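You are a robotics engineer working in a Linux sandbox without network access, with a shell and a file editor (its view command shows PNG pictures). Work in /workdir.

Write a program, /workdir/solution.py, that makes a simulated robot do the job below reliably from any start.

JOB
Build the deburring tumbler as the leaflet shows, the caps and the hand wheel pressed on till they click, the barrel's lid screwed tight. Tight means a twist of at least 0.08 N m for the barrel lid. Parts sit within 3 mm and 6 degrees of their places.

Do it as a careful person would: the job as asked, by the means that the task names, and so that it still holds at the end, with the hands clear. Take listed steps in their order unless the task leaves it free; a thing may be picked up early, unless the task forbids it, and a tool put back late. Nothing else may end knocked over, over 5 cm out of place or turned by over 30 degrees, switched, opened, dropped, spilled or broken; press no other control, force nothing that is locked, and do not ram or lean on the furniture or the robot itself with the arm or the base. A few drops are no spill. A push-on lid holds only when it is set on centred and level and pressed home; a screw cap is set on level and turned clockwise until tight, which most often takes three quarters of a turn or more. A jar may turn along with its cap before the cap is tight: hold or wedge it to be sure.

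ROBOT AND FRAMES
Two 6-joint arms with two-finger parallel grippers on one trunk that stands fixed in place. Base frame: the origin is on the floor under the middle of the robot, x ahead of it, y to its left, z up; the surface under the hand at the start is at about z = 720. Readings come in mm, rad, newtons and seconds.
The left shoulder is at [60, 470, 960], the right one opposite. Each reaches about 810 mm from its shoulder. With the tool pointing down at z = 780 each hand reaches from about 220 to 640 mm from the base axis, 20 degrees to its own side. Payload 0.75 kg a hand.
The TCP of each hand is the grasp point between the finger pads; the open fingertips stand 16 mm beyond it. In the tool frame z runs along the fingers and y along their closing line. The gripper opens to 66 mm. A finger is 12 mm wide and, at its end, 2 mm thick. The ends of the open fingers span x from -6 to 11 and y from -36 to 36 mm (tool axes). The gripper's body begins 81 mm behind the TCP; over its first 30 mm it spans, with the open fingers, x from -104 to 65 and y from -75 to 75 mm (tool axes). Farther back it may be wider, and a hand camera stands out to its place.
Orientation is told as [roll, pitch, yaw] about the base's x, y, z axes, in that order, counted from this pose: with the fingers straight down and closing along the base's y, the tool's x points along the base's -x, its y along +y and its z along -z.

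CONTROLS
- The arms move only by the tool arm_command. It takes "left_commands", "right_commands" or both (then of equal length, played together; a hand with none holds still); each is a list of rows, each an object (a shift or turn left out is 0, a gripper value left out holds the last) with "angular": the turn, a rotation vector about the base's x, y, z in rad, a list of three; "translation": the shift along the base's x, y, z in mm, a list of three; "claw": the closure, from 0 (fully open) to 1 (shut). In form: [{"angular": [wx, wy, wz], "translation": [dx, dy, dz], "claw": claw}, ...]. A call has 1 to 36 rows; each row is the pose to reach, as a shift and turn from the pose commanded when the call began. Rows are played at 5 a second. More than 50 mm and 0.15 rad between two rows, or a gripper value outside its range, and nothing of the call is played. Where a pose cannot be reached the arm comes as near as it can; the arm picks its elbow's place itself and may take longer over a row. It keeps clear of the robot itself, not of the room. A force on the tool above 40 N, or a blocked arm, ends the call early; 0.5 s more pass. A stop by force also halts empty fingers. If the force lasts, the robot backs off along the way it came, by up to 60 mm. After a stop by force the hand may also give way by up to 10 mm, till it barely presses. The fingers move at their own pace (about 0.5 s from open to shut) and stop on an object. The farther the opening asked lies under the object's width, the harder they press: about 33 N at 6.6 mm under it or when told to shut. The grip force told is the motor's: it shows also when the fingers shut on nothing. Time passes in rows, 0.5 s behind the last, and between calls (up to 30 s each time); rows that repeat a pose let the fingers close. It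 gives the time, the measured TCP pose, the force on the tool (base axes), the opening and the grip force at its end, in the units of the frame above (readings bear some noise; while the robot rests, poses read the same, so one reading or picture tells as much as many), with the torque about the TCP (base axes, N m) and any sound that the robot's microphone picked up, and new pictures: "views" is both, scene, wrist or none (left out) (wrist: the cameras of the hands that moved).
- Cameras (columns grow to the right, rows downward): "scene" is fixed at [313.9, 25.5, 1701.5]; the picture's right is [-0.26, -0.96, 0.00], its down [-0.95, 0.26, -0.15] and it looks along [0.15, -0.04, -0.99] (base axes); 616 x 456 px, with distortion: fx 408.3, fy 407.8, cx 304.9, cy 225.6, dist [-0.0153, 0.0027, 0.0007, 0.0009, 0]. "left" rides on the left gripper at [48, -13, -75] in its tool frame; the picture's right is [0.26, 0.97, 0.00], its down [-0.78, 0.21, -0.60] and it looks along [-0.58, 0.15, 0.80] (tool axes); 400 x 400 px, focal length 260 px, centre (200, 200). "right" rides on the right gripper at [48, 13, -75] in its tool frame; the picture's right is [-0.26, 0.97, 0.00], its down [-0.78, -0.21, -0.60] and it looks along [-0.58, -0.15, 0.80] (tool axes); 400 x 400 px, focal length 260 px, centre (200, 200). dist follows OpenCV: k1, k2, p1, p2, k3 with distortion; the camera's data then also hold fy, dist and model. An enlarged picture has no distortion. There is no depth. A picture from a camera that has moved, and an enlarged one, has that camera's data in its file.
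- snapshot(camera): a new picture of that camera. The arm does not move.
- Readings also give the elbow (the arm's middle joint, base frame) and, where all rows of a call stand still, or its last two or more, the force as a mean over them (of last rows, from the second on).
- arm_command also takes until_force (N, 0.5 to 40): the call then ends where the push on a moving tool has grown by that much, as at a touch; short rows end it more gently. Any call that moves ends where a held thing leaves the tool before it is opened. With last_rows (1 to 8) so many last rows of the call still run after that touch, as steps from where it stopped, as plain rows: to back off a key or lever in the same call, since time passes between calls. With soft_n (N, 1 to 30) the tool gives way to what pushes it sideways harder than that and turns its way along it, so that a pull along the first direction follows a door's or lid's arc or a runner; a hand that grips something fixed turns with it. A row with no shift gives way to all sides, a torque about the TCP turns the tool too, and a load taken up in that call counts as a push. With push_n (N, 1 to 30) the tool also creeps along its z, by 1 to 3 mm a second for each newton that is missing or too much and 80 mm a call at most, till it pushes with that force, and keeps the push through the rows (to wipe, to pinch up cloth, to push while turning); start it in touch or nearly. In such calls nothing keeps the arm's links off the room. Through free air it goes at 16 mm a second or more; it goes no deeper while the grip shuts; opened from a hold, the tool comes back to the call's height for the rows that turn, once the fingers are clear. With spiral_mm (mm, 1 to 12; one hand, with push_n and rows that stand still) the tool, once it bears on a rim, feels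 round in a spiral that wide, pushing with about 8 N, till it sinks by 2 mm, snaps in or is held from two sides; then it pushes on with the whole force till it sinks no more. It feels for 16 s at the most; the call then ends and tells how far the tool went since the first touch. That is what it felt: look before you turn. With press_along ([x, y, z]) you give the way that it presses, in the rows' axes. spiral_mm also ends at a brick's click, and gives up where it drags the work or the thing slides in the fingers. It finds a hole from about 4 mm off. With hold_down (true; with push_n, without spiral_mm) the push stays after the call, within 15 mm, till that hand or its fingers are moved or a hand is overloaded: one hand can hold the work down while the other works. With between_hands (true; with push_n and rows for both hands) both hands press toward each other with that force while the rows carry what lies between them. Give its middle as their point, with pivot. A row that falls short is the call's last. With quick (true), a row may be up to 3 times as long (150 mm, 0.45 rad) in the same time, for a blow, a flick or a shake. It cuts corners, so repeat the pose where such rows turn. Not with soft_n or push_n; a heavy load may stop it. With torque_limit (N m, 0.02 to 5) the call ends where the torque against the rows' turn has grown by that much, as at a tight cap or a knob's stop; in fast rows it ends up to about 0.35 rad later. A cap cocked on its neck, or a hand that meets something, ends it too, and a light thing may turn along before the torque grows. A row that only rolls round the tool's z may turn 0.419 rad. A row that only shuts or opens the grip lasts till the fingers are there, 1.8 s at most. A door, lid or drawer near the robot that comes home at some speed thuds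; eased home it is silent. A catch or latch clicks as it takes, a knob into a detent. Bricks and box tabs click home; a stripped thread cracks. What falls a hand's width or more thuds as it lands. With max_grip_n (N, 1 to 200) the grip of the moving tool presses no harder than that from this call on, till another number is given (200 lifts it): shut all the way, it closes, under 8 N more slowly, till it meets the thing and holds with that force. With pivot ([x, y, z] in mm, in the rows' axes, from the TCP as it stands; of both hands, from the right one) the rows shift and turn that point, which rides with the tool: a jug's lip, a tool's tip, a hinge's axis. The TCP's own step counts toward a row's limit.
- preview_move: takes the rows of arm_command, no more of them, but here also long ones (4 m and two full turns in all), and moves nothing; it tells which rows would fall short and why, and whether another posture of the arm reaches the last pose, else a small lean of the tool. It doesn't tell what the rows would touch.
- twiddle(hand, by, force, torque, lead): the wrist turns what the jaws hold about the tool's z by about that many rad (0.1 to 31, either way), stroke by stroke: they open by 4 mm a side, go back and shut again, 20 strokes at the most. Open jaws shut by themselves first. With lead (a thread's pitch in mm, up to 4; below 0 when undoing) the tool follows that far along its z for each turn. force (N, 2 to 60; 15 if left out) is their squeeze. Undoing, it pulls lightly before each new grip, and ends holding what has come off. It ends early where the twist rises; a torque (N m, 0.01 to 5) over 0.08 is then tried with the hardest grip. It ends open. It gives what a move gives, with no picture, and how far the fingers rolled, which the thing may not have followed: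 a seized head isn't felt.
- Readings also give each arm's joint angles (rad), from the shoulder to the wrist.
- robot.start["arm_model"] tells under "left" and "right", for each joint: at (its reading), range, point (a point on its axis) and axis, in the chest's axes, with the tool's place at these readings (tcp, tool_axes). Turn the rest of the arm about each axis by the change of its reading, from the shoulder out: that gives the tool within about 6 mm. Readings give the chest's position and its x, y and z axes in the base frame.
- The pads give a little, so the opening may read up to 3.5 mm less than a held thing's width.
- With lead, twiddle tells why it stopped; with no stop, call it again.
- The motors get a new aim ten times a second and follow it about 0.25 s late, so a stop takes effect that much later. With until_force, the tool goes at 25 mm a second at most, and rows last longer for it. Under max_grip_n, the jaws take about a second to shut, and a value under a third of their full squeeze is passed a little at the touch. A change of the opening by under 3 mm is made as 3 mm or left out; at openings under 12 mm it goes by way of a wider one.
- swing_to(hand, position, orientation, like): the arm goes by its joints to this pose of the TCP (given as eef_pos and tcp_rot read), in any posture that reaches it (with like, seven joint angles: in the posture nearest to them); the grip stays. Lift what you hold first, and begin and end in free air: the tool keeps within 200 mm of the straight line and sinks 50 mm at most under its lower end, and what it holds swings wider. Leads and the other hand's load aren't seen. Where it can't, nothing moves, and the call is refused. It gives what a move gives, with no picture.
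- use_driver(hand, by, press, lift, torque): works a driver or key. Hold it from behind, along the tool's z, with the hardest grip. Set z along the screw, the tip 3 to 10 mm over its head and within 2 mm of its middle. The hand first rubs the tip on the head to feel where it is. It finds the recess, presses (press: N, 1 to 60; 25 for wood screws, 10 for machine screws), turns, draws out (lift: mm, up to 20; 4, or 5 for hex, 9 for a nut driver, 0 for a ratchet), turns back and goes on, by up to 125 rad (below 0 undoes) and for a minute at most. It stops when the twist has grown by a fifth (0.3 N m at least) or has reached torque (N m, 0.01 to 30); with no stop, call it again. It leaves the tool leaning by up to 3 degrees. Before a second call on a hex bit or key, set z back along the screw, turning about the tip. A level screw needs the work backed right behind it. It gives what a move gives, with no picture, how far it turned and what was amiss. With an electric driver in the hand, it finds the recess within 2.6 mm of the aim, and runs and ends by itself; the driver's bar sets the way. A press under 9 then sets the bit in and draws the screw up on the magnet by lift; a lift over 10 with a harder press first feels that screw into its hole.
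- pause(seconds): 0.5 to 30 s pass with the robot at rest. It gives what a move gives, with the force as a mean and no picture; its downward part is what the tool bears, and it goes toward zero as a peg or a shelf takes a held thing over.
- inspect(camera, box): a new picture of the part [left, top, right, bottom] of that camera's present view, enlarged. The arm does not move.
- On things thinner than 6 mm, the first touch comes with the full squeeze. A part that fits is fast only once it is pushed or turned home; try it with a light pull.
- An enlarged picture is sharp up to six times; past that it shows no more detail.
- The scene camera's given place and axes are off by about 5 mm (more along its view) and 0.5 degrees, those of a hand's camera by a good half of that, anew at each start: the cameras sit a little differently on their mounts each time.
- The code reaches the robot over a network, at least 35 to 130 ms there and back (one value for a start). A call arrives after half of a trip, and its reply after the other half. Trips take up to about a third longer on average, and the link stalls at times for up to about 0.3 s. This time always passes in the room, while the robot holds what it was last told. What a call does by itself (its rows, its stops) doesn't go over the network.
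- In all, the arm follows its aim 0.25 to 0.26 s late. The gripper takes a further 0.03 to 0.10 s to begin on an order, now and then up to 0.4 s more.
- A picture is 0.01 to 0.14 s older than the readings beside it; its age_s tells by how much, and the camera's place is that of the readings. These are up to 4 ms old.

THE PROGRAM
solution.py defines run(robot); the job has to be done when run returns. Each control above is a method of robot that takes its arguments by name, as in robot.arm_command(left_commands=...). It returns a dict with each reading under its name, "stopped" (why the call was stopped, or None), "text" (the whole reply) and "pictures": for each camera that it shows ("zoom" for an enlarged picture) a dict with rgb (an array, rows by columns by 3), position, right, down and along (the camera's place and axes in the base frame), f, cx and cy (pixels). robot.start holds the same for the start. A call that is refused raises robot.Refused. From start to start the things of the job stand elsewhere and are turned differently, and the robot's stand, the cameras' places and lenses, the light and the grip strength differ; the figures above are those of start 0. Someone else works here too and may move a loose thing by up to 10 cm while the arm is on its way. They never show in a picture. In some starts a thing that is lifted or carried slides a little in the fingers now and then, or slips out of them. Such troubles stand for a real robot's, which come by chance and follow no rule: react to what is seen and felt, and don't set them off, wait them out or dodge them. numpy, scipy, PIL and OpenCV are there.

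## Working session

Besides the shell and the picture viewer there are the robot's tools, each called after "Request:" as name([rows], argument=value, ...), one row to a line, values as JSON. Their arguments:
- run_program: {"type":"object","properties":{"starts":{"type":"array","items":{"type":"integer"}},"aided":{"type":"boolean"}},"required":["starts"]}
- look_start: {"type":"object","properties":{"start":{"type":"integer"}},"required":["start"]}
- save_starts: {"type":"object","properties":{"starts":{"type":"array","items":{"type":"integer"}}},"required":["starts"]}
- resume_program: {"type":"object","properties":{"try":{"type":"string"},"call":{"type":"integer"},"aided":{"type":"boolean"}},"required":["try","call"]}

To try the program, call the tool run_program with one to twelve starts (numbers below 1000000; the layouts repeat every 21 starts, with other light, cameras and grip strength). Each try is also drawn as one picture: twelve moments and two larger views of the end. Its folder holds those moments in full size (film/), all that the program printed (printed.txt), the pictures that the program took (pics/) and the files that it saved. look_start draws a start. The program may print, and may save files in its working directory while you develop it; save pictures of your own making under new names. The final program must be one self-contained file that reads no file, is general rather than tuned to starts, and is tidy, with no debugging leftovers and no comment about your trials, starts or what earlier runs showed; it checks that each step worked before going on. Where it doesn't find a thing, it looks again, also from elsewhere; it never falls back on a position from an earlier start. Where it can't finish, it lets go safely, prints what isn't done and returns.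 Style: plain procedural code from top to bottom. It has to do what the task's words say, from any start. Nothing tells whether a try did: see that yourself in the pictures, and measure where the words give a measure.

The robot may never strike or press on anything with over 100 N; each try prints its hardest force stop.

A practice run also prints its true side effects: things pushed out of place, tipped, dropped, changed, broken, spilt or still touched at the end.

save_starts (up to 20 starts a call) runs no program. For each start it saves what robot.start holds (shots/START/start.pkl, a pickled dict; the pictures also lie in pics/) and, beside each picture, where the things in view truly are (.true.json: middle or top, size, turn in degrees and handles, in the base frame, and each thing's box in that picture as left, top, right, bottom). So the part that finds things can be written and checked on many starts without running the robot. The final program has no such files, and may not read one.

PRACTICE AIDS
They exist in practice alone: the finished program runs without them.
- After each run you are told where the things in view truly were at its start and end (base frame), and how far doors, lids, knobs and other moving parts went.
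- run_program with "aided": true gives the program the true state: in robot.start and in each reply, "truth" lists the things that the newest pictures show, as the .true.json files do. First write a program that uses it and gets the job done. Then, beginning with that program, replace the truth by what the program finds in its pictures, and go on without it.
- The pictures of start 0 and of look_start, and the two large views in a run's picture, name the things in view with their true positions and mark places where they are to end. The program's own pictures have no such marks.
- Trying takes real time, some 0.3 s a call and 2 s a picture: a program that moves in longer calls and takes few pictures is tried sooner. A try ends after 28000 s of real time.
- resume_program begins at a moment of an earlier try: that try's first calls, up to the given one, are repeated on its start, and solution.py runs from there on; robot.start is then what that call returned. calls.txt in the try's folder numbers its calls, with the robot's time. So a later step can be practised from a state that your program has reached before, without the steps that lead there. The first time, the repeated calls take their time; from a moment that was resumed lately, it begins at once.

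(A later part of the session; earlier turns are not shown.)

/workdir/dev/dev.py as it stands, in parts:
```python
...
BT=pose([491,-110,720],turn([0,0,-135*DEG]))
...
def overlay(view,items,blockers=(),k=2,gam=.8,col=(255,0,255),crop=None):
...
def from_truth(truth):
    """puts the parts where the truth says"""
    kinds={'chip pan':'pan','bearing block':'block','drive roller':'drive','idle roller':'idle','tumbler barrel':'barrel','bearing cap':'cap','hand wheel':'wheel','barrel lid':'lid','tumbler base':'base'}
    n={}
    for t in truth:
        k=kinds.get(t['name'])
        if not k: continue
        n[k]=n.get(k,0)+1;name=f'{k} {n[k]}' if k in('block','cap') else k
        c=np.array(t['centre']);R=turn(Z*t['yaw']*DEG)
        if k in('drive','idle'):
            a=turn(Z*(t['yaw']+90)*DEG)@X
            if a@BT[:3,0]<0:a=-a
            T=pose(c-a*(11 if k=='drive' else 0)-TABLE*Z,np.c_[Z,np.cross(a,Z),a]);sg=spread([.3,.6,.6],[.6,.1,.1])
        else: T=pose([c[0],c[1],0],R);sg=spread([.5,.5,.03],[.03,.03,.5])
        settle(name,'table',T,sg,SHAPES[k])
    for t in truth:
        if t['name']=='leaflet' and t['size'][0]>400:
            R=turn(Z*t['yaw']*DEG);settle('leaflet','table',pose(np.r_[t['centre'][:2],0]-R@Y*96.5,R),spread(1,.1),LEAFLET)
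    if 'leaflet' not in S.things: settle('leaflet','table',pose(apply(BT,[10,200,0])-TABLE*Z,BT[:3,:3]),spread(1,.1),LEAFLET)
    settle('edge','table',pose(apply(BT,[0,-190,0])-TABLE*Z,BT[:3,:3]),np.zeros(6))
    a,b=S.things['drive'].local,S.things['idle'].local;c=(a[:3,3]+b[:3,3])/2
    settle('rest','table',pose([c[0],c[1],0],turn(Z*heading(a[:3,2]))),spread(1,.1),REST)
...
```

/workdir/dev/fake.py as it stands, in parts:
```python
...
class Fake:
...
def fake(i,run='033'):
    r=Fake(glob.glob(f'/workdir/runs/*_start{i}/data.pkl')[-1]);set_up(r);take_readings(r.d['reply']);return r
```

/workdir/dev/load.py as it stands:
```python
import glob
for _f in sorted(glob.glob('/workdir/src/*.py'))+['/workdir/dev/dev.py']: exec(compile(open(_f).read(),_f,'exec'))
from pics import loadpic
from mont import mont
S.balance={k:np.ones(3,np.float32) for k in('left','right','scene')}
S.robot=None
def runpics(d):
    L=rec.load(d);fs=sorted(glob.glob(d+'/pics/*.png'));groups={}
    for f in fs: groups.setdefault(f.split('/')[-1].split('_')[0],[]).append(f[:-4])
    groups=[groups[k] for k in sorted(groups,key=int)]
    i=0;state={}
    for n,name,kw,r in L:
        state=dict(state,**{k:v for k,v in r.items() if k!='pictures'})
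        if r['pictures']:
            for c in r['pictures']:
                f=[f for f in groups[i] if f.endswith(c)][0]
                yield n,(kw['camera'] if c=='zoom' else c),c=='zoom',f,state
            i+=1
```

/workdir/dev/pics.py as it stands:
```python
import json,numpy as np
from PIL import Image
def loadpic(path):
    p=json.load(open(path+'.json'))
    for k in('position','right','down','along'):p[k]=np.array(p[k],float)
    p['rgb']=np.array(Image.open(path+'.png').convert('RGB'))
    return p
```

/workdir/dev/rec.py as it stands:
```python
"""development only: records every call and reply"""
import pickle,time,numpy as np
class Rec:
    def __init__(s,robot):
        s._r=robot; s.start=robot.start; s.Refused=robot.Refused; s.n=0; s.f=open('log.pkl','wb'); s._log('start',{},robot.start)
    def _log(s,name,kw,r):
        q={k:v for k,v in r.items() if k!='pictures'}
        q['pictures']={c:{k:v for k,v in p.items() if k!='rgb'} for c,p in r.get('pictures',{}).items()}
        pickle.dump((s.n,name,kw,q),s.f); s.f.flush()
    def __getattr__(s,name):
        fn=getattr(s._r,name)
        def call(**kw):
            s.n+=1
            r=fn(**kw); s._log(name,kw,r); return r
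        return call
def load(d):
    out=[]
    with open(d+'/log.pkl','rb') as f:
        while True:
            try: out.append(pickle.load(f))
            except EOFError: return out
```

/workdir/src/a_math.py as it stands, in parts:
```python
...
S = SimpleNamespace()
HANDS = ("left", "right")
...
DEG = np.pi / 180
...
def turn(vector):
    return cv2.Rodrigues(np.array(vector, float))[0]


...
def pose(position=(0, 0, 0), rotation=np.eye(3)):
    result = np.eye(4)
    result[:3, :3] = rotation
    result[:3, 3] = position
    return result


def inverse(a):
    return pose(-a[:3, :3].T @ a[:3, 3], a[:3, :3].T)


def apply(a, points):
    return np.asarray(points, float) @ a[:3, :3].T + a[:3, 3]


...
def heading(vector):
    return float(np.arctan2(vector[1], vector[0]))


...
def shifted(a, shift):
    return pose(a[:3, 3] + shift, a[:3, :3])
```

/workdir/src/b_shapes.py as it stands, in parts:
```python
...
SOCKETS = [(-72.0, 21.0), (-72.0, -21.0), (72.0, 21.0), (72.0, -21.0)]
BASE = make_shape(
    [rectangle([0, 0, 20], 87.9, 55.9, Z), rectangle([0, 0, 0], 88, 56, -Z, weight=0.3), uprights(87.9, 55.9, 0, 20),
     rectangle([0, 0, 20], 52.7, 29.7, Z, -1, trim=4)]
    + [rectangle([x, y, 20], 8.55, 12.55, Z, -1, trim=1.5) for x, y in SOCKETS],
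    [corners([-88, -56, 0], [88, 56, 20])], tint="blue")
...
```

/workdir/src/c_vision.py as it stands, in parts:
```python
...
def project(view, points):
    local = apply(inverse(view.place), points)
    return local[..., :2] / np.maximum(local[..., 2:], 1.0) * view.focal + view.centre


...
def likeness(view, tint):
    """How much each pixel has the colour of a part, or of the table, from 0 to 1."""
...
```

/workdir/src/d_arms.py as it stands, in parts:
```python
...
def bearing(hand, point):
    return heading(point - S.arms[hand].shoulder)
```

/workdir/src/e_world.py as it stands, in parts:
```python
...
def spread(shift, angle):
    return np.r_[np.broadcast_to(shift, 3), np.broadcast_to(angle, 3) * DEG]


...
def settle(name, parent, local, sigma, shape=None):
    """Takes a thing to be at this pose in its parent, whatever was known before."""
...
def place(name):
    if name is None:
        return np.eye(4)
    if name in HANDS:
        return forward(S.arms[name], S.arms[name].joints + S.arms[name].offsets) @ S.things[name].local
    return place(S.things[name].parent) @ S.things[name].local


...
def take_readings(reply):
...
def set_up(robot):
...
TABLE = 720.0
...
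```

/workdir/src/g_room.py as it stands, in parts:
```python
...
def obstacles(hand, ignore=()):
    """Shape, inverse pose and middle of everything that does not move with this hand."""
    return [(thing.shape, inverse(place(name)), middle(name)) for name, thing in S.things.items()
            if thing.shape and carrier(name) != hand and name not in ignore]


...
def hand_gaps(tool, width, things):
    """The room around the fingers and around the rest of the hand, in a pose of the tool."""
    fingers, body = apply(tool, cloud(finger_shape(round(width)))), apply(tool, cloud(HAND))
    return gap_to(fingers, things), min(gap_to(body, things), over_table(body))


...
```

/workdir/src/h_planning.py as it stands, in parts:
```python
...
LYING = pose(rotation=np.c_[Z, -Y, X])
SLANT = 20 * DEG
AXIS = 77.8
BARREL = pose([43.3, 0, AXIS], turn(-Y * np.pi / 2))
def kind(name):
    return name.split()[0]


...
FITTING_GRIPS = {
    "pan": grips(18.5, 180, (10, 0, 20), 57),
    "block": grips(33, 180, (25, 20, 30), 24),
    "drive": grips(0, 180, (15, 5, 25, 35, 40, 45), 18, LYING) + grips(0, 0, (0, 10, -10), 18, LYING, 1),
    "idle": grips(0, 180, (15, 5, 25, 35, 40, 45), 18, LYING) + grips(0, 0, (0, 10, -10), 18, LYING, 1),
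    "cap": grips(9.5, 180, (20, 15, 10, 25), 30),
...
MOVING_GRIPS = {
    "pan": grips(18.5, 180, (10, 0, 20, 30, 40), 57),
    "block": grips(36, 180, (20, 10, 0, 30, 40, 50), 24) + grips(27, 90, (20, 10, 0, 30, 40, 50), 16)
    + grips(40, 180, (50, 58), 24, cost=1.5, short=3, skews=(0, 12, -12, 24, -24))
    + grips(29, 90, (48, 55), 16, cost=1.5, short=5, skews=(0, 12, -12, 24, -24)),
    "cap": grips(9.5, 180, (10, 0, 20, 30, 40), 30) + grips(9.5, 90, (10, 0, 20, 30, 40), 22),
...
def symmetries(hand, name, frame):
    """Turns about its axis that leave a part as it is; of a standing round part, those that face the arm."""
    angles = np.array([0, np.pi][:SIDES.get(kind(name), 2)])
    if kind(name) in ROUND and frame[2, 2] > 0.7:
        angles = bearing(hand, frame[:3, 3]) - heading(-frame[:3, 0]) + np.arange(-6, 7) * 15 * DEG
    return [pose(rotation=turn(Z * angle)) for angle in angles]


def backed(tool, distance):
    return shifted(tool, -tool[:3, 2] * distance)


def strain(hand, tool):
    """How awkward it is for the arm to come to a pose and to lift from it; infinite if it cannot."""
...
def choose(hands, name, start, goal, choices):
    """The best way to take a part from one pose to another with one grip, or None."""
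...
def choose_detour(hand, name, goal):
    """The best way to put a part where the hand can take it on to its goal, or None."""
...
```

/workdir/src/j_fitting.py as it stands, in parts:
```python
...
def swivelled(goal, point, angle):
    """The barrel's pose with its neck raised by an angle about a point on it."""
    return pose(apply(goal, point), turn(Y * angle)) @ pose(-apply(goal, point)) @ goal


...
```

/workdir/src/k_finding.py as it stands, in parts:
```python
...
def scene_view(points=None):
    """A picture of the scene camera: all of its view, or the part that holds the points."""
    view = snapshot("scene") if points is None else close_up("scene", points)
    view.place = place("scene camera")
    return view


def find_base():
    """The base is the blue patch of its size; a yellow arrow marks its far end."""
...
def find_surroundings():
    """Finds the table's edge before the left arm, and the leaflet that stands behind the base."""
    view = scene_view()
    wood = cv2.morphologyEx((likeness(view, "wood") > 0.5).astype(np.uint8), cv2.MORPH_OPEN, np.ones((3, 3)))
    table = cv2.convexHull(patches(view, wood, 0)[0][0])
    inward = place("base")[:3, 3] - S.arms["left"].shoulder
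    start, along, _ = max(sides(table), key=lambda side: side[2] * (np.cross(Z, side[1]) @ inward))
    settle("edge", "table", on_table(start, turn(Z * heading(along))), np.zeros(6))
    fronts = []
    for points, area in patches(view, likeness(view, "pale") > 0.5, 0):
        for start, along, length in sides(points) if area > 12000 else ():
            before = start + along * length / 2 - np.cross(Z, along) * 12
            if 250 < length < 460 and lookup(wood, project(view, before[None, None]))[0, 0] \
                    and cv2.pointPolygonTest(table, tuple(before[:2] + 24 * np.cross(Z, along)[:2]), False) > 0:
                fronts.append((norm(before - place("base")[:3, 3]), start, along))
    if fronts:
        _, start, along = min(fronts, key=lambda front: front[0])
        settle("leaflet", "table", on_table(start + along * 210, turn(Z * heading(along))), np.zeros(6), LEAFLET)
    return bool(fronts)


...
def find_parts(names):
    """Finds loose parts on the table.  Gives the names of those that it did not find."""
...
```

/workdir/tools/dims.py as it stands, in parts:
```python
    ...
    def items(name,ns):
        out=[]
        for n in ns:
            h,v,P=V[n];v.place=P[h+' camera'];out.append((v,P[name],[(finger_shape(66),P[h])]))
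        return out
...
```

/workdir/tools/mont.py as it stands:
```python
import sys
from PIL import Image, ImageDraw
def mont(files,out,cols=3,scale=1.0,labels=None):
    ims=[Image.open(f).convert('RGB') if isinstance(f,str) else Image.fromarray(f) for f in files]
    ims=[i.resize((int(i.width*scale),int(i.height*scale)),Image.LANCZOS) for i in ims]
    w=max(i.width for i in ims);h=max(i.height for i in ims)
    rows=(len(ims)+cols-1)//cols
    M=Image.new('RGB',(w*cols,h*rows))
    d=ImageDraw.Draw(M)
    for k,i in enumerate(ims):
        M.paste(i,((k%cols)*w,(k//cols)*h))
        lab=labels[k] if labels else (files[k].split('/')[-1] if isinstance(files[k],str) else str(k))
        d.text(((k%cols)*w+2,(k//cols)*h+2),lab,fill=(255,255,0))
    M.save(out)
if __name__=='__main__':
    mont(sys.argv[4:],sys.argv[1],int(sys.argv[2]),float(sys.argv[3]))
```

```bash
cd /workdir && export OMP_NUM_THREADS=1 OPENBLAS_NUM_THREADS=1 && cat > /tmp/p.py <<'E'
exec(open('/workdir/dev/fake.py').read())
cv2.setNumThreads(1)
ims=[]
def say(*a):
    if a[0] in('pan',) or (i==9 and a[0]=='cap'): print(i,*a)
for i in (0,3,5,9):
    r=fake(i);find_base();find_surroundings();m=find_parts(PARTS)
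    v=scene_view(apply(place('base'),WORK_AREA))
    im=overlay(v,[n for n,t in S.things.items() if t.shape and n in PARTS+['base']],k=1)
    ims+=[im,(np.dstack([likeness(v,'orange'),likeness(v,'pale'),likeness(v,'black')])*255).astype(np.uint8),(likeness(v,'wood')*255).astype(np.uint8)]
mont(ims,'v/a1.png',3,1)
E
python3 /tmp/p.py
```

```text
0 pan [407.5   32.92  20.  ] 6646 0.5157024951320239
3 pan [ -27.51 -114.18   19.99] 4130 1.5650997655890158
9 pan [  13.3  -127.86   20.  ] 3041 1.6744040104555458
9 cap [236.5  -10.02  19.99] 828 1.884919887661841
9 cap [146.32 -55.57  19.99] 813 1.8562078186242637
9 cap [249.09 -86.58  19.99] 471 1.8305622872715057
```

View /workdir/v/a1.png

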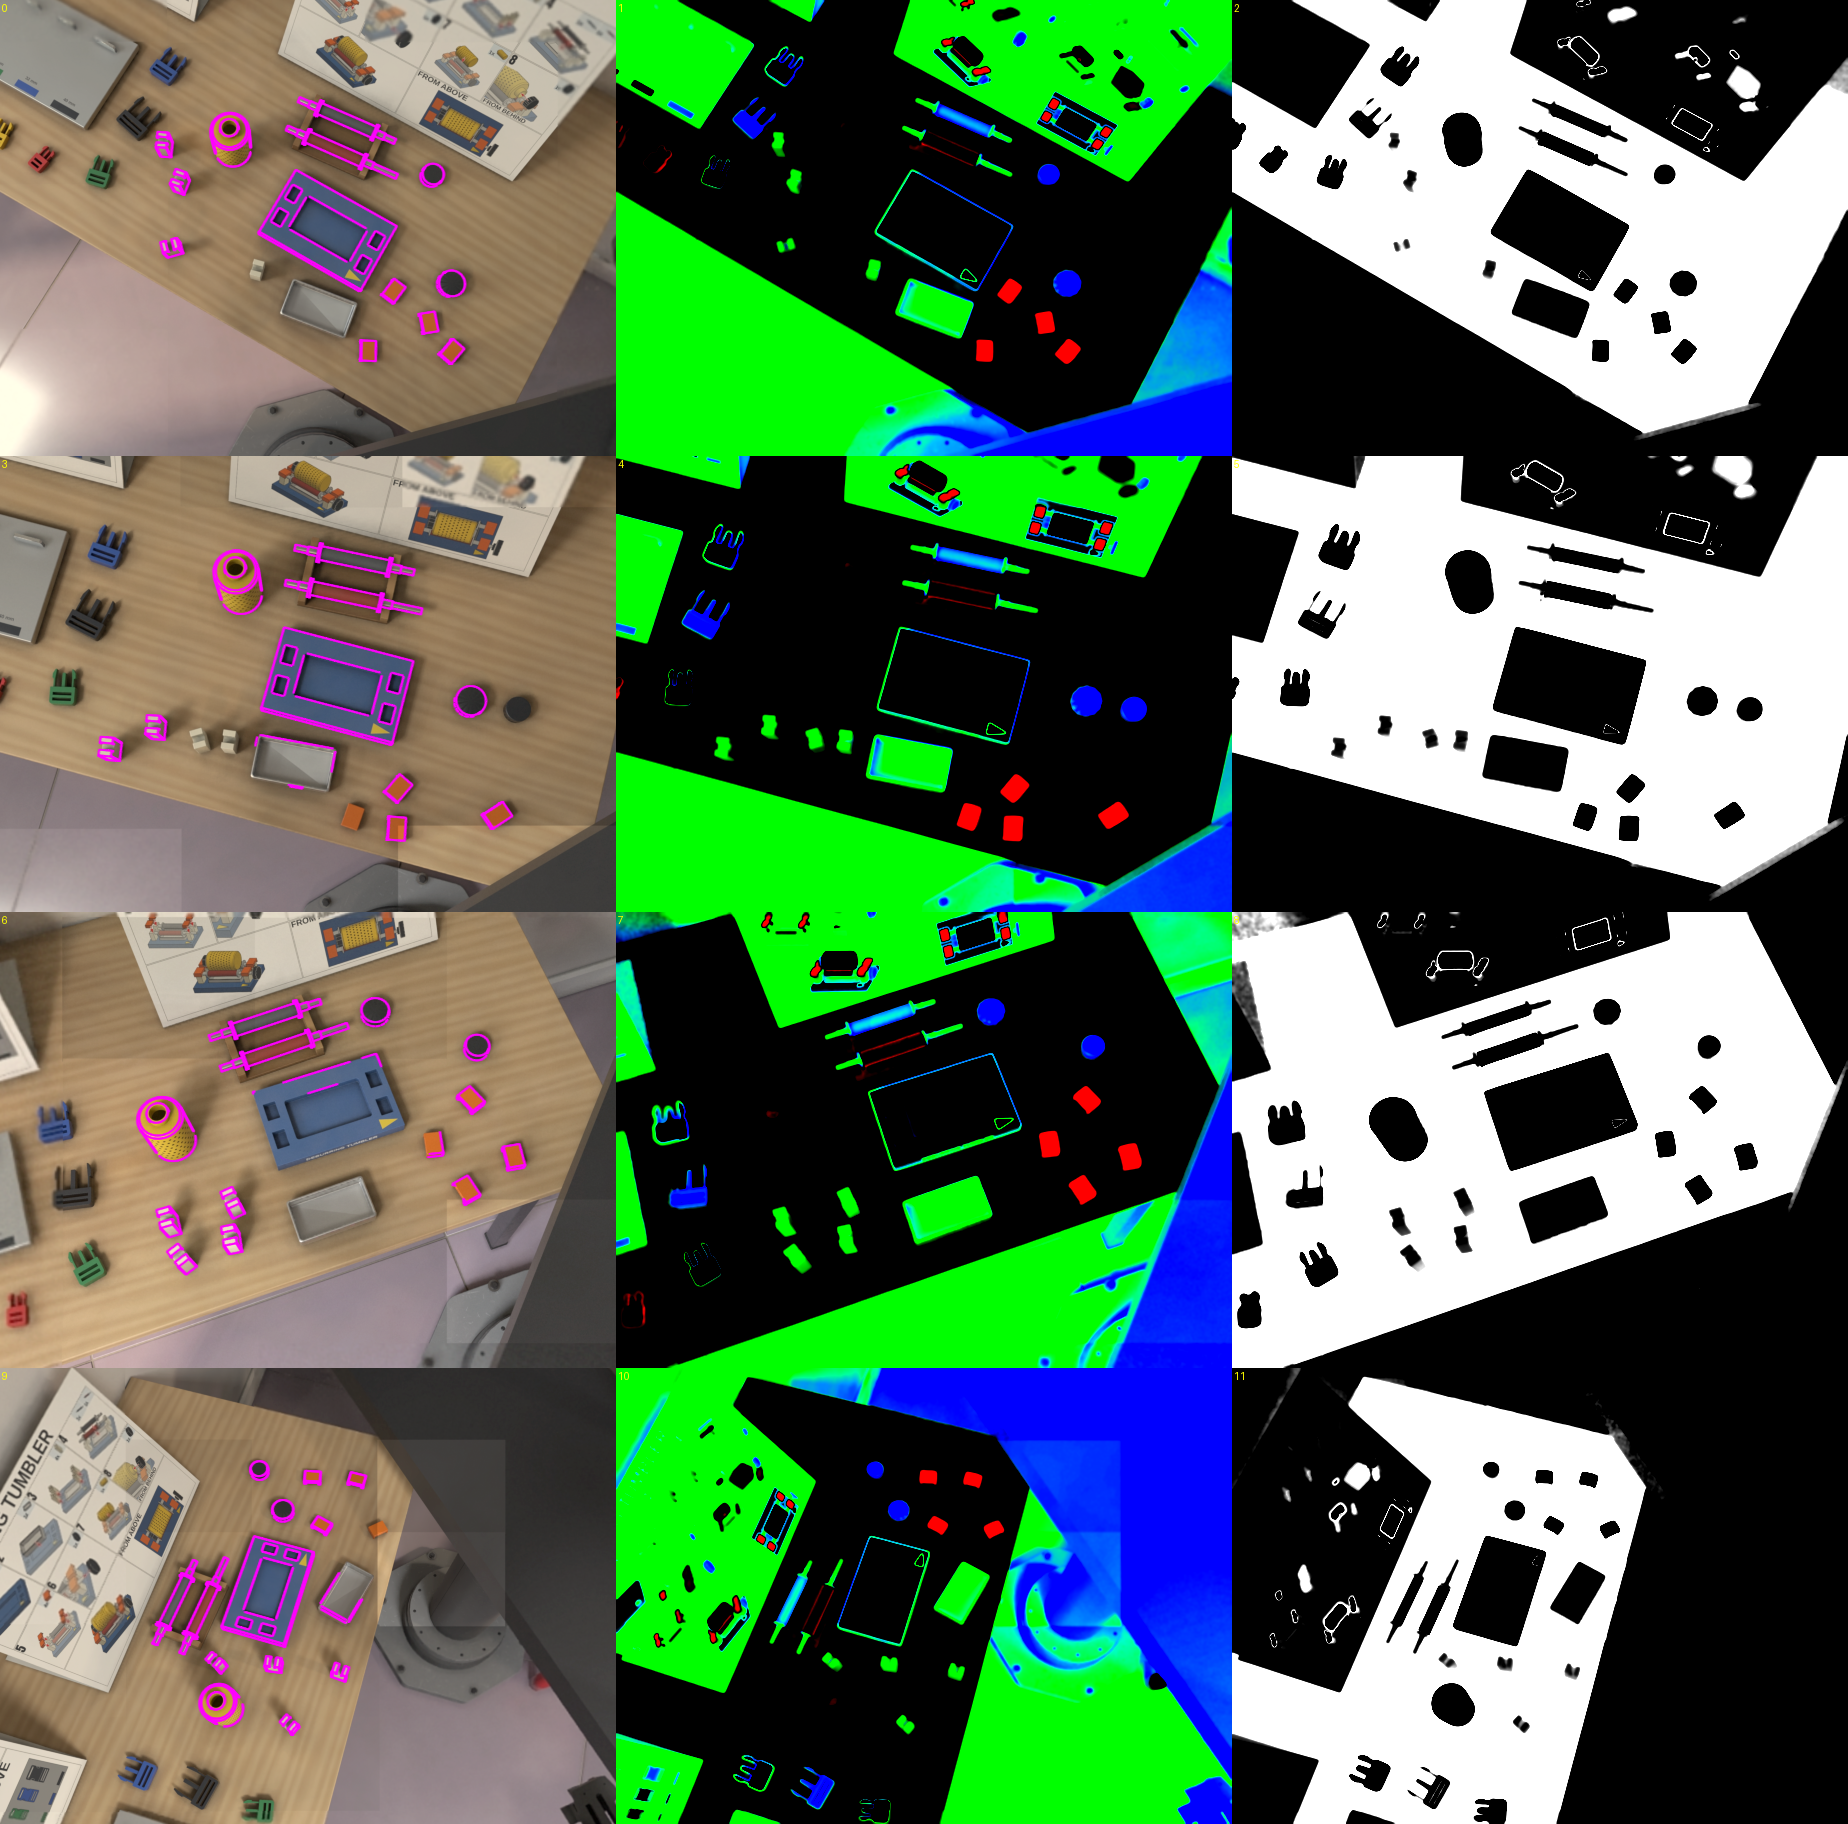

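```bash
cd /workdir && export OMP_NUM_THREADS=1 OPENBLAS_NUM_THREADS=1 && python3 - <<'E'
p='dev/fake.py';s=open(p).read()
s=s.replace("r=Fake(glob.glob(f'/workdir/runs/*_start{i}/data.pkl')[-1]);set_up(r);take_readings(r.d['reply']);return r","""f=glob.glob(f'/workdir/runs/*_start{i}/data.pkl')[-1];r=Fake(f);set_up(r)
    for n,name,kw,q in rec.load(f[:-9]): take_readings(q)
    return r
cv2.setNumThreads(1)""")
open(p,'w').write(s)
E
python3 tools/det.py 0 1 2 3 4 > v/d1.txt & python3 tools/det.py 5 6 7 8 9; wait; cat v/d1.txt
```

```text
5 (True, True) [] [-0.57 -4.59 -0.1   0.    0.   -0.2 ] edge -200.2 0.0 leaf [ 30. 212.] 1.1 [] [] 8s 25
6 (True, True) [] [ 0.52 -4.38  0.04  0.    0.   -0.08] edge -197.5 0.1 leaf [ 15. 217.] 0.6 [] [] 8s 27
7 (True, True) [] [ 4.84  1.41 -0.03  0.    0.   -0.04] edge -198.5 -0.1 leaf [ 19. 216.] 0.3 [] [] 9s 27
8 (True, True) [] [ 4.23  0.35 -0.11  0.    0.    0.43] edge -195.8 -0.0 leaf [  1. 210.] -1.5 [] [] 12s 27
9 (True, True) [] [ 1.38  2.79 -0.34 -0.    0.   -0.01] edge -198.2 -0.2 leaf [-34. 203.] -1.1 [] [] 8s 24
0 (True, True) [] [-5.88  0.3  -0.37  0.    0.   -0.37] edge -201.8 -0.1 leaf [ 11. 213.] 0.2 [ -1. 213.] [] 13s 29
1 (True, True) [] [ 5.63 -4.86  0.24 -0.   -0.    0.02] edge -200.4 -0.0 leaf [ 24. 192.] -1.7 [ 31. 186.] ['drive [-0.6  2.3 -4.5] -0'] 20s 34
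2 (True, True) [] [0.3  0.23 0.23 0.   0.   0.15] edge -201.2 -0.6 leaf [ 11. 214.] 0.2 [ -1. 213.] [] 16s 30
3 (True, True) [] [  4.25 -11.55   0.05   0.     0.     0.1 ] edge -199.7 -0.1 leaf [  0. 217.] 0.2 [] [] 10s 24
4 (True, True) [] [-1.64  0.02 -0.05  0.    0.01 -0.13] edge -198.6 -0.2 leaf [  0. 212.] -0.3 [  2. 205.] [] 9s 26
```

```bash
cd /workdir && export OMP_NUM_THREADS=1 OPENBLAS_NUM_THREADS=1 && cat > /tmp/p.py <<'E'
exec(open('/workdir/dev/fake.py').read())
def say(*a): pass
ims=[]
for i in (0,2,6,9):
    r=fake(i);find_base();find_surroundings()
    v=scene_view();L=place('leaflet');im=cv2.resize(np.clip(v.image,0,255).astype(np.uint8),None,fx=1.5,fy=1.5,interpolation=cv2.INTER_CUBIC)
    for top,col in((150,(255,0,0)),(125,(0,255,0))):
        P=project(v,apply(L,[[-210,0,0],[-210,top,265],[210,top,265],[210,0,0]]))
        cv2.polylines(im,[np.round((P+.5)*1.5-.5).astype(np.int32)],True,col,1,cv2.LINE_AA)
    ims.append(im)
mont(ims,'v/a1.png',2,1)
TR=pickle.load(open('/workdir/truth0.pkl','rb'));print([t for t in TR[0] if t['name']=='leaflet'])
E
python3 /tmp/p.py
```

```text
[{'name': 'leaflet', 'centre': [710.0, -328.0, 853.0], 'size': [420.0, 193.0, 265.0], 'yaw': -135.0, 'tilt': 0, 'foot_top_z': [720.0, 985.0]}]
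```

View /workdir/v/a1.png

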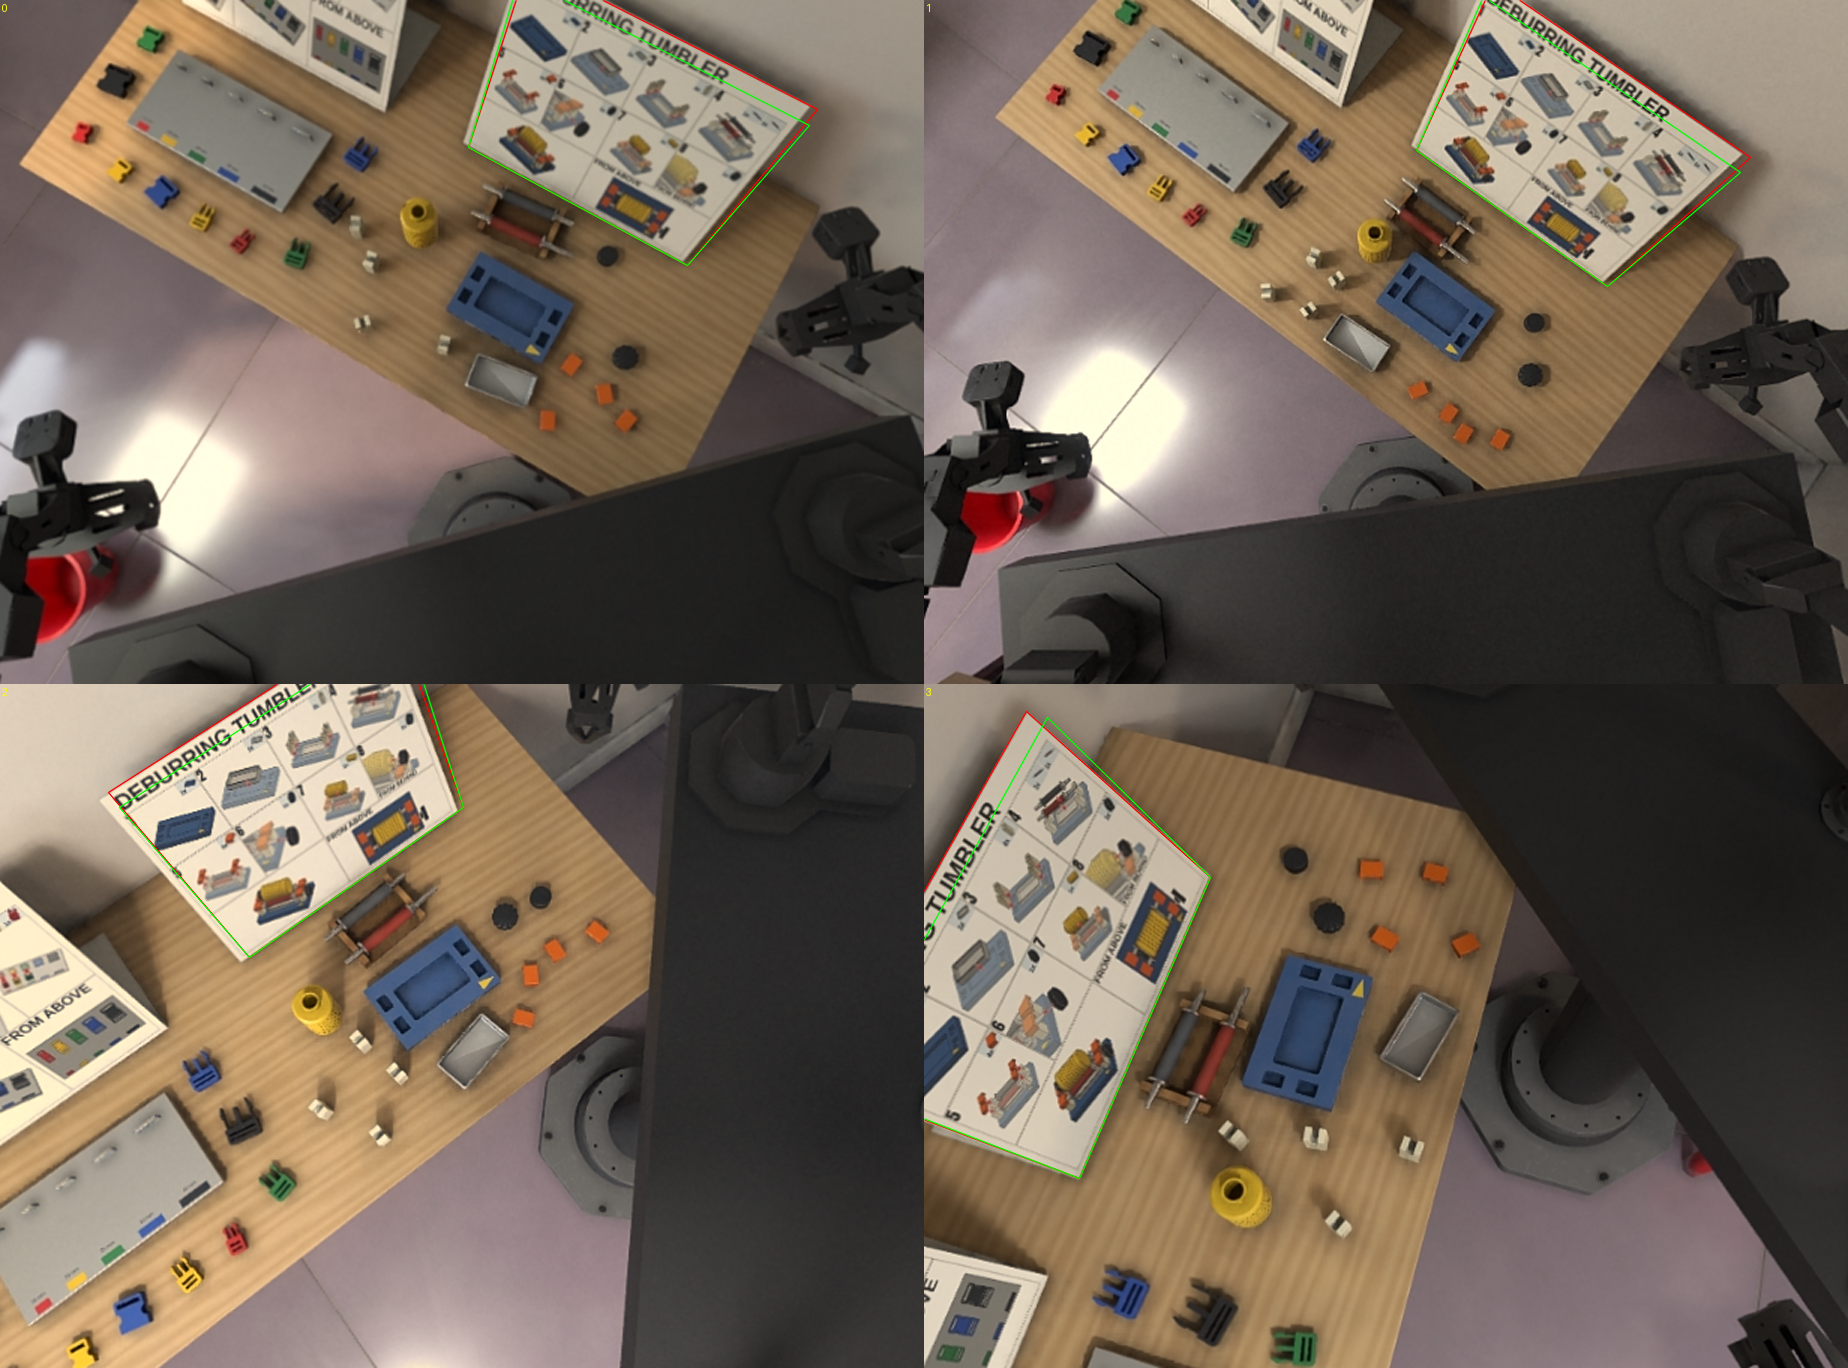

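```bash
cd /workdir && export OMP_NUM_THREADS=1 OPENBLAS_NUM_THREADS=1 && sed -i 's/start + along \* 210, turn/start + along * max(length \/ 2, 202), turn/; s/fronts.append((norm(before - place("base")\[:3, 3\]), start, along))/fronts.append((norm(before - place("base")[:3, 3]), start, along, length))/; s/_, start, along = min(fronts/_, start, along, length = min(fronts/' src/k_finding.py && sed -i 's/\[0,-190,0\]/[0,-200,0]/g' dev/dev.py && cat > tools/feas.py <<'E'
exec(open('/workdir/dev/load.py').read())
import time
cv2.setNumThreads(1)
TR=pickle.load(open('/workdir/truth0.pkl','rb'))
def world(i):
    r=SimpleNamespace(start=pickle.load(open(f'/workdir/shots/{i}/start.pkl','rb')));set_up(r);from_truth(TR[i])
    if 'base' not in S.things: settle('base','table',shifted(BT,-TABLE*Z),spread([.5,.5,.03],[.03,.03,.5]),BASE)
def d(p): return 'NONE' if p is None else f"{p.hand[0]}{p.grip.width}t{p.grip.tilt}e{p.effort:.1f}"
def do(name,goal,hand='right',final=None):
    b=inverse(place('base'));s=f"{name[:2]}:"
    p=choose([hand],name,place(name),goal,FITTING_GRIPS[kind(name)])
    if (p is None or p.effort>4) and kind(name) in MOVING_GRIPS:
        q=choose_detour(hand,name,goal)
        if q and (p is None or q.effort<p.effort+2):
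            s+='via '+d(q)+'>';p=choose([hand],name,q.goal,goal,FITTING_GRIPS[kind(name)])
    s+=d(p)
    if p is None or p.effort>5: s+=str(apply(b,place(name)[:3,3])[:2].round())
    settle(name,'base',b@(goal if final is None else final),spread(1,1))
    return s
if __name__=='__main__':
  for i in map(int,sys.argv[1:]):
    t=time.time();world(i);B=place('base');o=[]
    o+=[do('pan',B@pose([0,0,10]))]
    bl=sorted([n for n in S.things if kind(n)=='block'],key=lambda n:-place(n)[:3,3]@place('base')[:3,1])
    for n,(x,y) in zip(bl,SOCKETS[::-1]): o+=[do(n,B@pose([x,y,10]))]
    o+=[do('drive',B@pose([0,-21,47])@LYING),do('idle',B@pose([0,21,47])@LYING)]
    for k,(x,y) in enumerate(SOCKETS): o+=[do(f'cap {k+1}',B@pose([x,y,47]))]
    o+=[do('wheel',B@pose([91,-21,47])@LYING)]
    o+=[do('barrel',B@swivelled(BARREL,[0,0,66],SLANT),final=B@BARREL)]
    o+=[do('lid',B@pose([43.3-96.5,0,AXIS+4],turn(X*45*DEG)@turn(-Y*np.pi/2)),'left')]
    print(i,' '.join(o),f'{time.time()-t:.0f}s',flush=True)
E
python3 tools/feas.py 0 1 2 3 4 5 6 7 8 9 > v/f1.txt & python3 tools/feas.py 10 11 12 13 14 15 16 17 18 19 > v/f2.txt; wait; cat v/f1.txt v/f2.txt
```

```text
0 pa:r57t0e2.8 bl:via l16t48e13.4>r24t20e1.2 bl:via l16t30e4.1>r24t20e1.9 bl:r24t25e1.1 bl:via l16t10e3.1>r24t25e1.8 dr:r18t25e1.9 id:r18t25e3.3 ca:r30t25e2.4 ca:r30t20e2.8 ca:r30t10e2.2 ca:r30t20e2.4 wh:r40t-25e1.5 ba:via l56t65e4.5>r56t78e1.2 li:via r33t10e4.6>l33t70e3.7 8s
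1 pa:r57t10e3.3 bl:via l16t30e3.5>r24t20e1.2 bl:via l16t20e3.9>r24t20e1.9 bl:via l16t20e2.2>r24t25e1.1 bl:via l16t20e2.9>r24t25e1.8 dr:r18t25e2.4 id:r18t35e3.5 ca:r30t25e2.4 ca:r30t20e2.6 ca:r30t25e3.3 ca:r30t10e2.5 wh:r40t-35e2.0 ba:via l56t60e2.3>r56t78e1.2 li:via r33t10e4.6>l33t70e3.7 11s
2 pa:via r57t20e6.1>r57t20e4.7 bl:via l16t30e3.4>r24t20e1.1 bl:via l16t30e3.8>r24t20e1.9 bl:via l16t10e2.3>r24t25e1.1 bl:via l16t20e2.9>r24t25e1.8 dr:r18t35e4.0 id:r18t35e4.4 ca:via r22t10e4.6>r30t25e2.1 ca:r30t25e3.3 ca:r30t10e1.9 ca:r30t10e2.1 wh:r40t-25e1.6 ba:via r56t50e2.6>r56t78e1.2 li:via r33t10e4.5>l33t70e3.7 13s
3 pa:r57t10e3.2 bl:r24t30e2.0 bl:via l16t20e3.0>r24t20e1.9 bl:via l16t20e2.3>r24t25e1.1 bl:via l16t20e2.8>r24t25e1.9 dr:r18t15e1.5 id:r18t15e3.7 ca:r30t25e2.4 ca:r30t20e2.6 ca:r30t10e2.4 ca:r30t10e2.4 wh:r40t-20e1.9 ba:r56t74e3.6 li:via r33t10e4.5>l33t70e3.7 7s
4 pa:r57t0e2.6 bl:via l16t20e3.3>r24t20e1.2 bl:via l16t30e4.0>r24t20e1.9 bl:via l16t20e2.5>r24t25e1.1 bl:via l16t20e2.8>r24t25e1.8 dr:r18t35e2.9 id:r18t35e6.3[-98. 161.] ca:r30t25e2.5 ca:r30t20e2.7 ca:r30t10e2.0 ca:r30t10e2.3 wh:r40t-20e2.1 ba:via l56t60e2.4>r56t78e1.2 li:via r33t10e4.5>l33t70e3.7 10s
5 pa:r57t10e3.6 bl:via l16t30e3.1>r24t20e1.2 bl:via l16t20e3.8>r24t20e1.9 bl:via l16t10e2.3>r24t25e1.1 bl:via l16t20e2.7>r24t25e1.8 dr:r18t25e1.9 id:r18t25e2.6 ca:r30t25e2.4 ca:r30t20e3.5 ca:r30t10e1.8 ca:r30t10e2.5 wh:r40t-20e2.0 ba:via l56t65e3.5>r56t78e1.2 li:via r33t10e4.5>l33t70e3.7 9s
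6 pa:r57t10e3.2 bl:via r24t40e4.5>r24t20e1.4 bl:via l16t30e4.0>r24t20e1.9 bl:r24t30e2.4 bl:via l16t20e2.7>r24t25e1.8 dr:r18t15e1.7 id:r18t15e2.4 ca:via r22t10e4.2>r30t25e2.2 ca:r30t20e3.0 ca:r30t10e1.7 ca:r30t10e2.4 wh:r40t-35e2.3 ba:via r56t50e2.9>r56t78e1.2 li:via r33t10e4.5>l33t70e3.7 10s
7 pa:via r57t20e5.9>r57t20e4.7 bl:via l16t30e3.3>r24t20e1.2 bl:via l16t40e6.8>r24t20e1.9 bl:via l16t20e2.4>r24t25e1.1 bl:via l16t20e2.7>r24t25e1.8 dr:r18t15e1.7 id:r18t15e3.1 ca:r30t25e2.5 ca:r30t20e3.0 ca:r30t10e2.6 ca:r30t10e2.3 wh:r40t-25e1.7 ba:r56t74e3.8 li:via r33t10e4.5>l33t70e3.7 7s
8 pa:r57t10e3.7 bl:via l16t30e3.6>r24t20e1.1 bl:via l16t20e3.6>r24t20e1.9 bl:via l16t20e2.3>r24t25e1.1 bl:via l16t20e2.6>r24t25e1.8 dr:r18t25e2.7 id:r18t35e3.3 ca:r30t25e2.5 ca:r30t20e2.6 ca:r30t10e2.0 ca:r30t10e2.3 wh:r40t-30e1.7 ba:via l56t60e2.5>r56t78e1.2 li:via r33t10e4.6>l33t70e3.7 11s
9 pa:r57t0e2.7 bl:via r24t50e5.6>r24t20e1.2 bl:via l16t30e3.7>r24t20e1.9 bl:via l16t20e2.5>r24t25e1.1 bl:r24t30e3.0 dr:r18t25e2.2 id:r18t25e2.8 ca:via r22t20e4.8>r30t25e2.1 ca:r30t25e3.9 ca:r30t10e1.9 ca:r30t10e2.3 wh:r40t-30e2.0 ba:via l56t60e2.3>r56t78e1.2 li:via r33t10e4.5>l33t70e3.7 9s
10 pa:r57t0e2.7 bl:via r24t50e6.5>r24t20e1.2 bl:via l16t20e3.7>r24t20e1.9 bl:via l16t20e2.8>r24t25e1.1 bl:via l16t20e2.7>r24t25e1.8 dr:r18t25e2.5 id:r18t35e2.8 ca:r30t25e2.8 ca:r30t15e3.9 ca:r30t10e1.8 ca:r30t20e2.5 wh:r40t-25e1.7 ba:via l56t65e2.3>r56t78e1.2 li:via r33t10e4.5>l33t70e3.7 10s
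11 pa:r57t10e3.2 bl:r24t30e2.3 bl:via l16t30e4.3>r24t20e1.9 bl:via l16t20e2.2>r24t25e1.1 bl:via l16t10e3.0>r24t25e1.8 dr:r18t15e1.7 id:r18t15e3.4 ca:r30t20e2.2 ca:r30t25e3.3 ca:r30t20e2.5 ca:r30t10e2.2 wh:r40t-25e1.6 ba:via r56t50e2.6>r56t78e1.2 li:via r33t10e4.5>l33t70e3.7 10s
12 pa:via r57t20e4.4>r57t0e3.0 bl:via r24t40e5.8>r24t20e1.4 bl:via r24t40e5.0>r24t20e2.2 bl:via l16t30e3.5>r24t25e1.1 bl:via l16t20e2.8>r24t25e1.8 dr:r18t15e1.5 id:r18t15e1.7 ca:r30t25e2.5 ca:r30t20e3.1 ca:r30t20e2.3 ca:r30t10e2.2 wh:r40t-25e2.1 ba:via r56t65e5.1>r56t78e1.2 li:via r33t10e4.6>l33t70e3.7 11s
13 pa:r57t0e2.7 bl:via l16t30e3.2>r24t20e1.2 bl:via l16t20e3.4>r24t20e1.9 bl:via l16t10e2.3>r24t25e1.1 bl:via l16t20e2.9>r24t25e1.8 dr:r18t35e3.3 id:NONE[-100.  159.] ca:via r22t20e4.5>r30t25e2.1 ca:r30t20e3.2 ca:r30t20e2.3 ca:r30t10e2.5 wh:r40t-25e1.4 ba:via l56t65e3.8>r56t78e1.2 li:via r33t10e4.5>l33t70e3.7 10s
14 pa:r57t10e3.6 bl:NONE[-268.  -12.] bl:via l16t20e3.7>r24t20e1.9 bl:via l16t20e2.1>r24t25e1.1 bl:via l16t20e2.7>r24t25e1.8 dr:r18t5e1.8 id:r18t5e1.9 ca:r30t25e2.7 ca:r30t20e2.7 ca:r30t10e1.7 ca:r30t10e2.6 wh:r40t-25e1.7 ba:via r56t40e2.5>r56t78e1.2 li:via r33t10e4.5>l33t70e3.7 12s
15 pa:via r57t30e6.1>r57t20e4.7 bl:via r24t50e9.1>r24t20e1.1 bl:via l16t55e7.6>r24t20e1.9 bl:via l16t20e2.2>r24t25e1.1 bl:via l16t20e2.9>r24t25e1.8 dr:r18t35e2.8 id:NONE[-92. 158.] ca:via r22t10e4.5>r30t25e2.1 ca:r30t20e2.8 ca:r30t10e2.2 ca:r30t10e3.2 wh:r40t-30e1.8 ba:via l56t65e3.7>r56t78e1.2 li:via r33t10e5.0>l33t70e3.7 10s
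16 pa:r57t0e2.6 bl:r24t30e3.2 bl:via l16t20e3.6>r24t20e1.9 bl:r24t30e3.8 bl:via l16t20e2.8>r24t25e1.8 dr:r18t5e1.7 id:r18t15e1.6 ca:r30t15e3.2 ca:r30t20e3.2 ca:r30t10e1.7 ca:r30t10e2.7 wh:r40t-25e1.6 ba:via l56t50e2.3>r56t78e1.2 li:via r33t10e4.5>l33t70e3.7 9s
17 pa:via r57t20e4.2>r57t0e3.0 bl:via l16t30e2.9>r24t20e1.2 bl:via l16t20e3.2>r24t20e1.9 bl:via l16t10e3.2>r24t25e1.1 bl:via l16t20e2.7>r24t25e1.8 dr:r18t25e1.9 id:r18t25e2.1 ca:via r22t20e4.5>r30t25e2.1 ca:r30t20e2.6 ca:r30t10e1.6 ca:r30t10e2.5 wh:r40t-20e1.8 ba:via l56t60e2.3>r56t78e1.2 li:via r33t10e4.7>l33t70e3.7 12s
18 pa:r57t10e3.1 bl:r24t30e3.2 bl:via l16t30e7.2>r24t20e1.9 bl:via l16t20e2.5>r24t25e1.1 bl:via l16t20e2.8>r24t25e1.8 dr:r18t5e1.7 id:r18t15e1.7 ca:r30t25e2.9 ca:r30t20e2.7 ca:r30t10e1.7 ca:r30t10e2.1 wh:r40t-35e2.8 ba:via l56t60e2.2>r56t78e1.2 li:via r33t10e4.5>l33t70e3.7 8s
19 pa:r57t0e2.7 bl:via l16t40e5.9>r24t20e1.3 bl:r24t30e3.7 bl:via l16t20e2.1>r24t25e1.1 bl:r24t30e2.0 dr:r18t5e1.7 id:r18t5e1.9 ca:r30t25e2.4 ca:r30t20e2.8 ca:r30t10e1.8 ca:r30t10e2.5 wh:r40t-15e3.2 ba:r56t74e3.0 li:via r33t10e4.5>l33t70e3.7 5s
```

```bash
cd /workdir && export OMP_NUM_THREADS=1 OPENBLAS_NUM_THREADS=1 && cat > /tmp/p.py <<'E'
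import sys;sys.argv=['x']
exec(open('/workdir/tools/feas.py').read())
for i in (14,0,15):
    world(i);B=inverse(place('base'))
    print(i,[(n,apply(B,place(n)[:3,3])[:2].round().tolist(),round(heading((B@place(n))[:3,0])/DEG)) for n in S.things if kind(n) in('block','barrel')])
    n=max([n for n in S.things if kind(n)=='block'],key=lambda n:place(n)[:3,3]@place('base')[:3,1])
    print(n,'bearing',(bearing('left',place(n)[:3,3])/DEG+135))
    for h in HANDS:
      for g in MOVING_GRIPS['block']:
        for c in symmetries(h,n,place(n)):
            T=place(n)@c@g.approach;s=strain(h,T)
            if s<np.inf:
                things = obstacles(h, [n] + [other + part for other in HANDS for part in ("", " fingers")])
                print('  ',h,g.width,g.tilt,round(g.cost,1),round(s,1),np.min([hand_gaps(backed(T, back), g.opening, things) for back in (0, 20, 40)], axis=0))
a=S.arms['left'];print(a.wrist,a.limits)
E
python3 /tmp/p.py
```

```text
14 [('block 1', [-268.0, -12.0], -25), ('block 2', [-136.0, -146.0], 1), ('block 3', [-245.0, -129.0], 24), ('block 4', [-190.0, -93.0], -27), ('barrel', [-140.0, 45.0], 174)]
block 1 bearing 103.025146313015
   left 24 58 4.6 3.3 [16.03 -2.14]
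   left 16 48 4.5 2.2 [19.12 -1.61]
   left 16 55 4.6 2.4 [12.94 -2.36]
0 [('block 1', [-283.0, -11.0], 26), ('block 2', [-189.0, -144.0], -44), ('block 3', [-231.0, -50.0], 10), ('block 4', [-61.0, -109.0], 14), ('barrel', [-193.0, 40.0], 172)]
block 1 bearing 104.14834931834903
   left 16 50 0.5 2.8 [-2.37  6.28]
   left 16 48 1.5 2.3 [-2.13 10.41]
   left 16 55 1.6 2.8 [-3.23  3.78]
   left 16 48 3.0 1.3 [-2.6   9.31]
   left 16 55 3.1 0.7 [-3.18  4.01]
   left 16 48 4.5 2.4 [ 1.27 11.51]
   left 16 55 4.6 2.8 [1.15 8.49]
15 [('block 1', [-276.0, -40.0], -24), ('block 2', [-194.0, -158.0], -17), ('block 3', [-199.0, -108.0], 9), ('block 4', [-169.0, 12.0], -34), ('barrel', [-235.0, 28.0], 171)]
block 4 bearing 95.00534788952363
   left 16 48 4.5 3.1 [10.83 -1.61]
   left 16 55 4.6 2.8 [13.01 -2.35]
   right 24 50 3.0 3.1 [28.51 24.49]
   right 24 58 3.1 3.1 [23.92 10.26]
   right 24 50 4.5 1.8 [29.53 24.49]
   right 24 58 4.6 3.1 [23.77 10.26]
[  -0.1     0.05 -199.83] [[-3.05  3.05]
 [-1.82  1.22]
 [ 0.03  3.11]
 [-3.05  3.05]
 [-1.83  2.2 ]
 [-3.05  3.05]]
```

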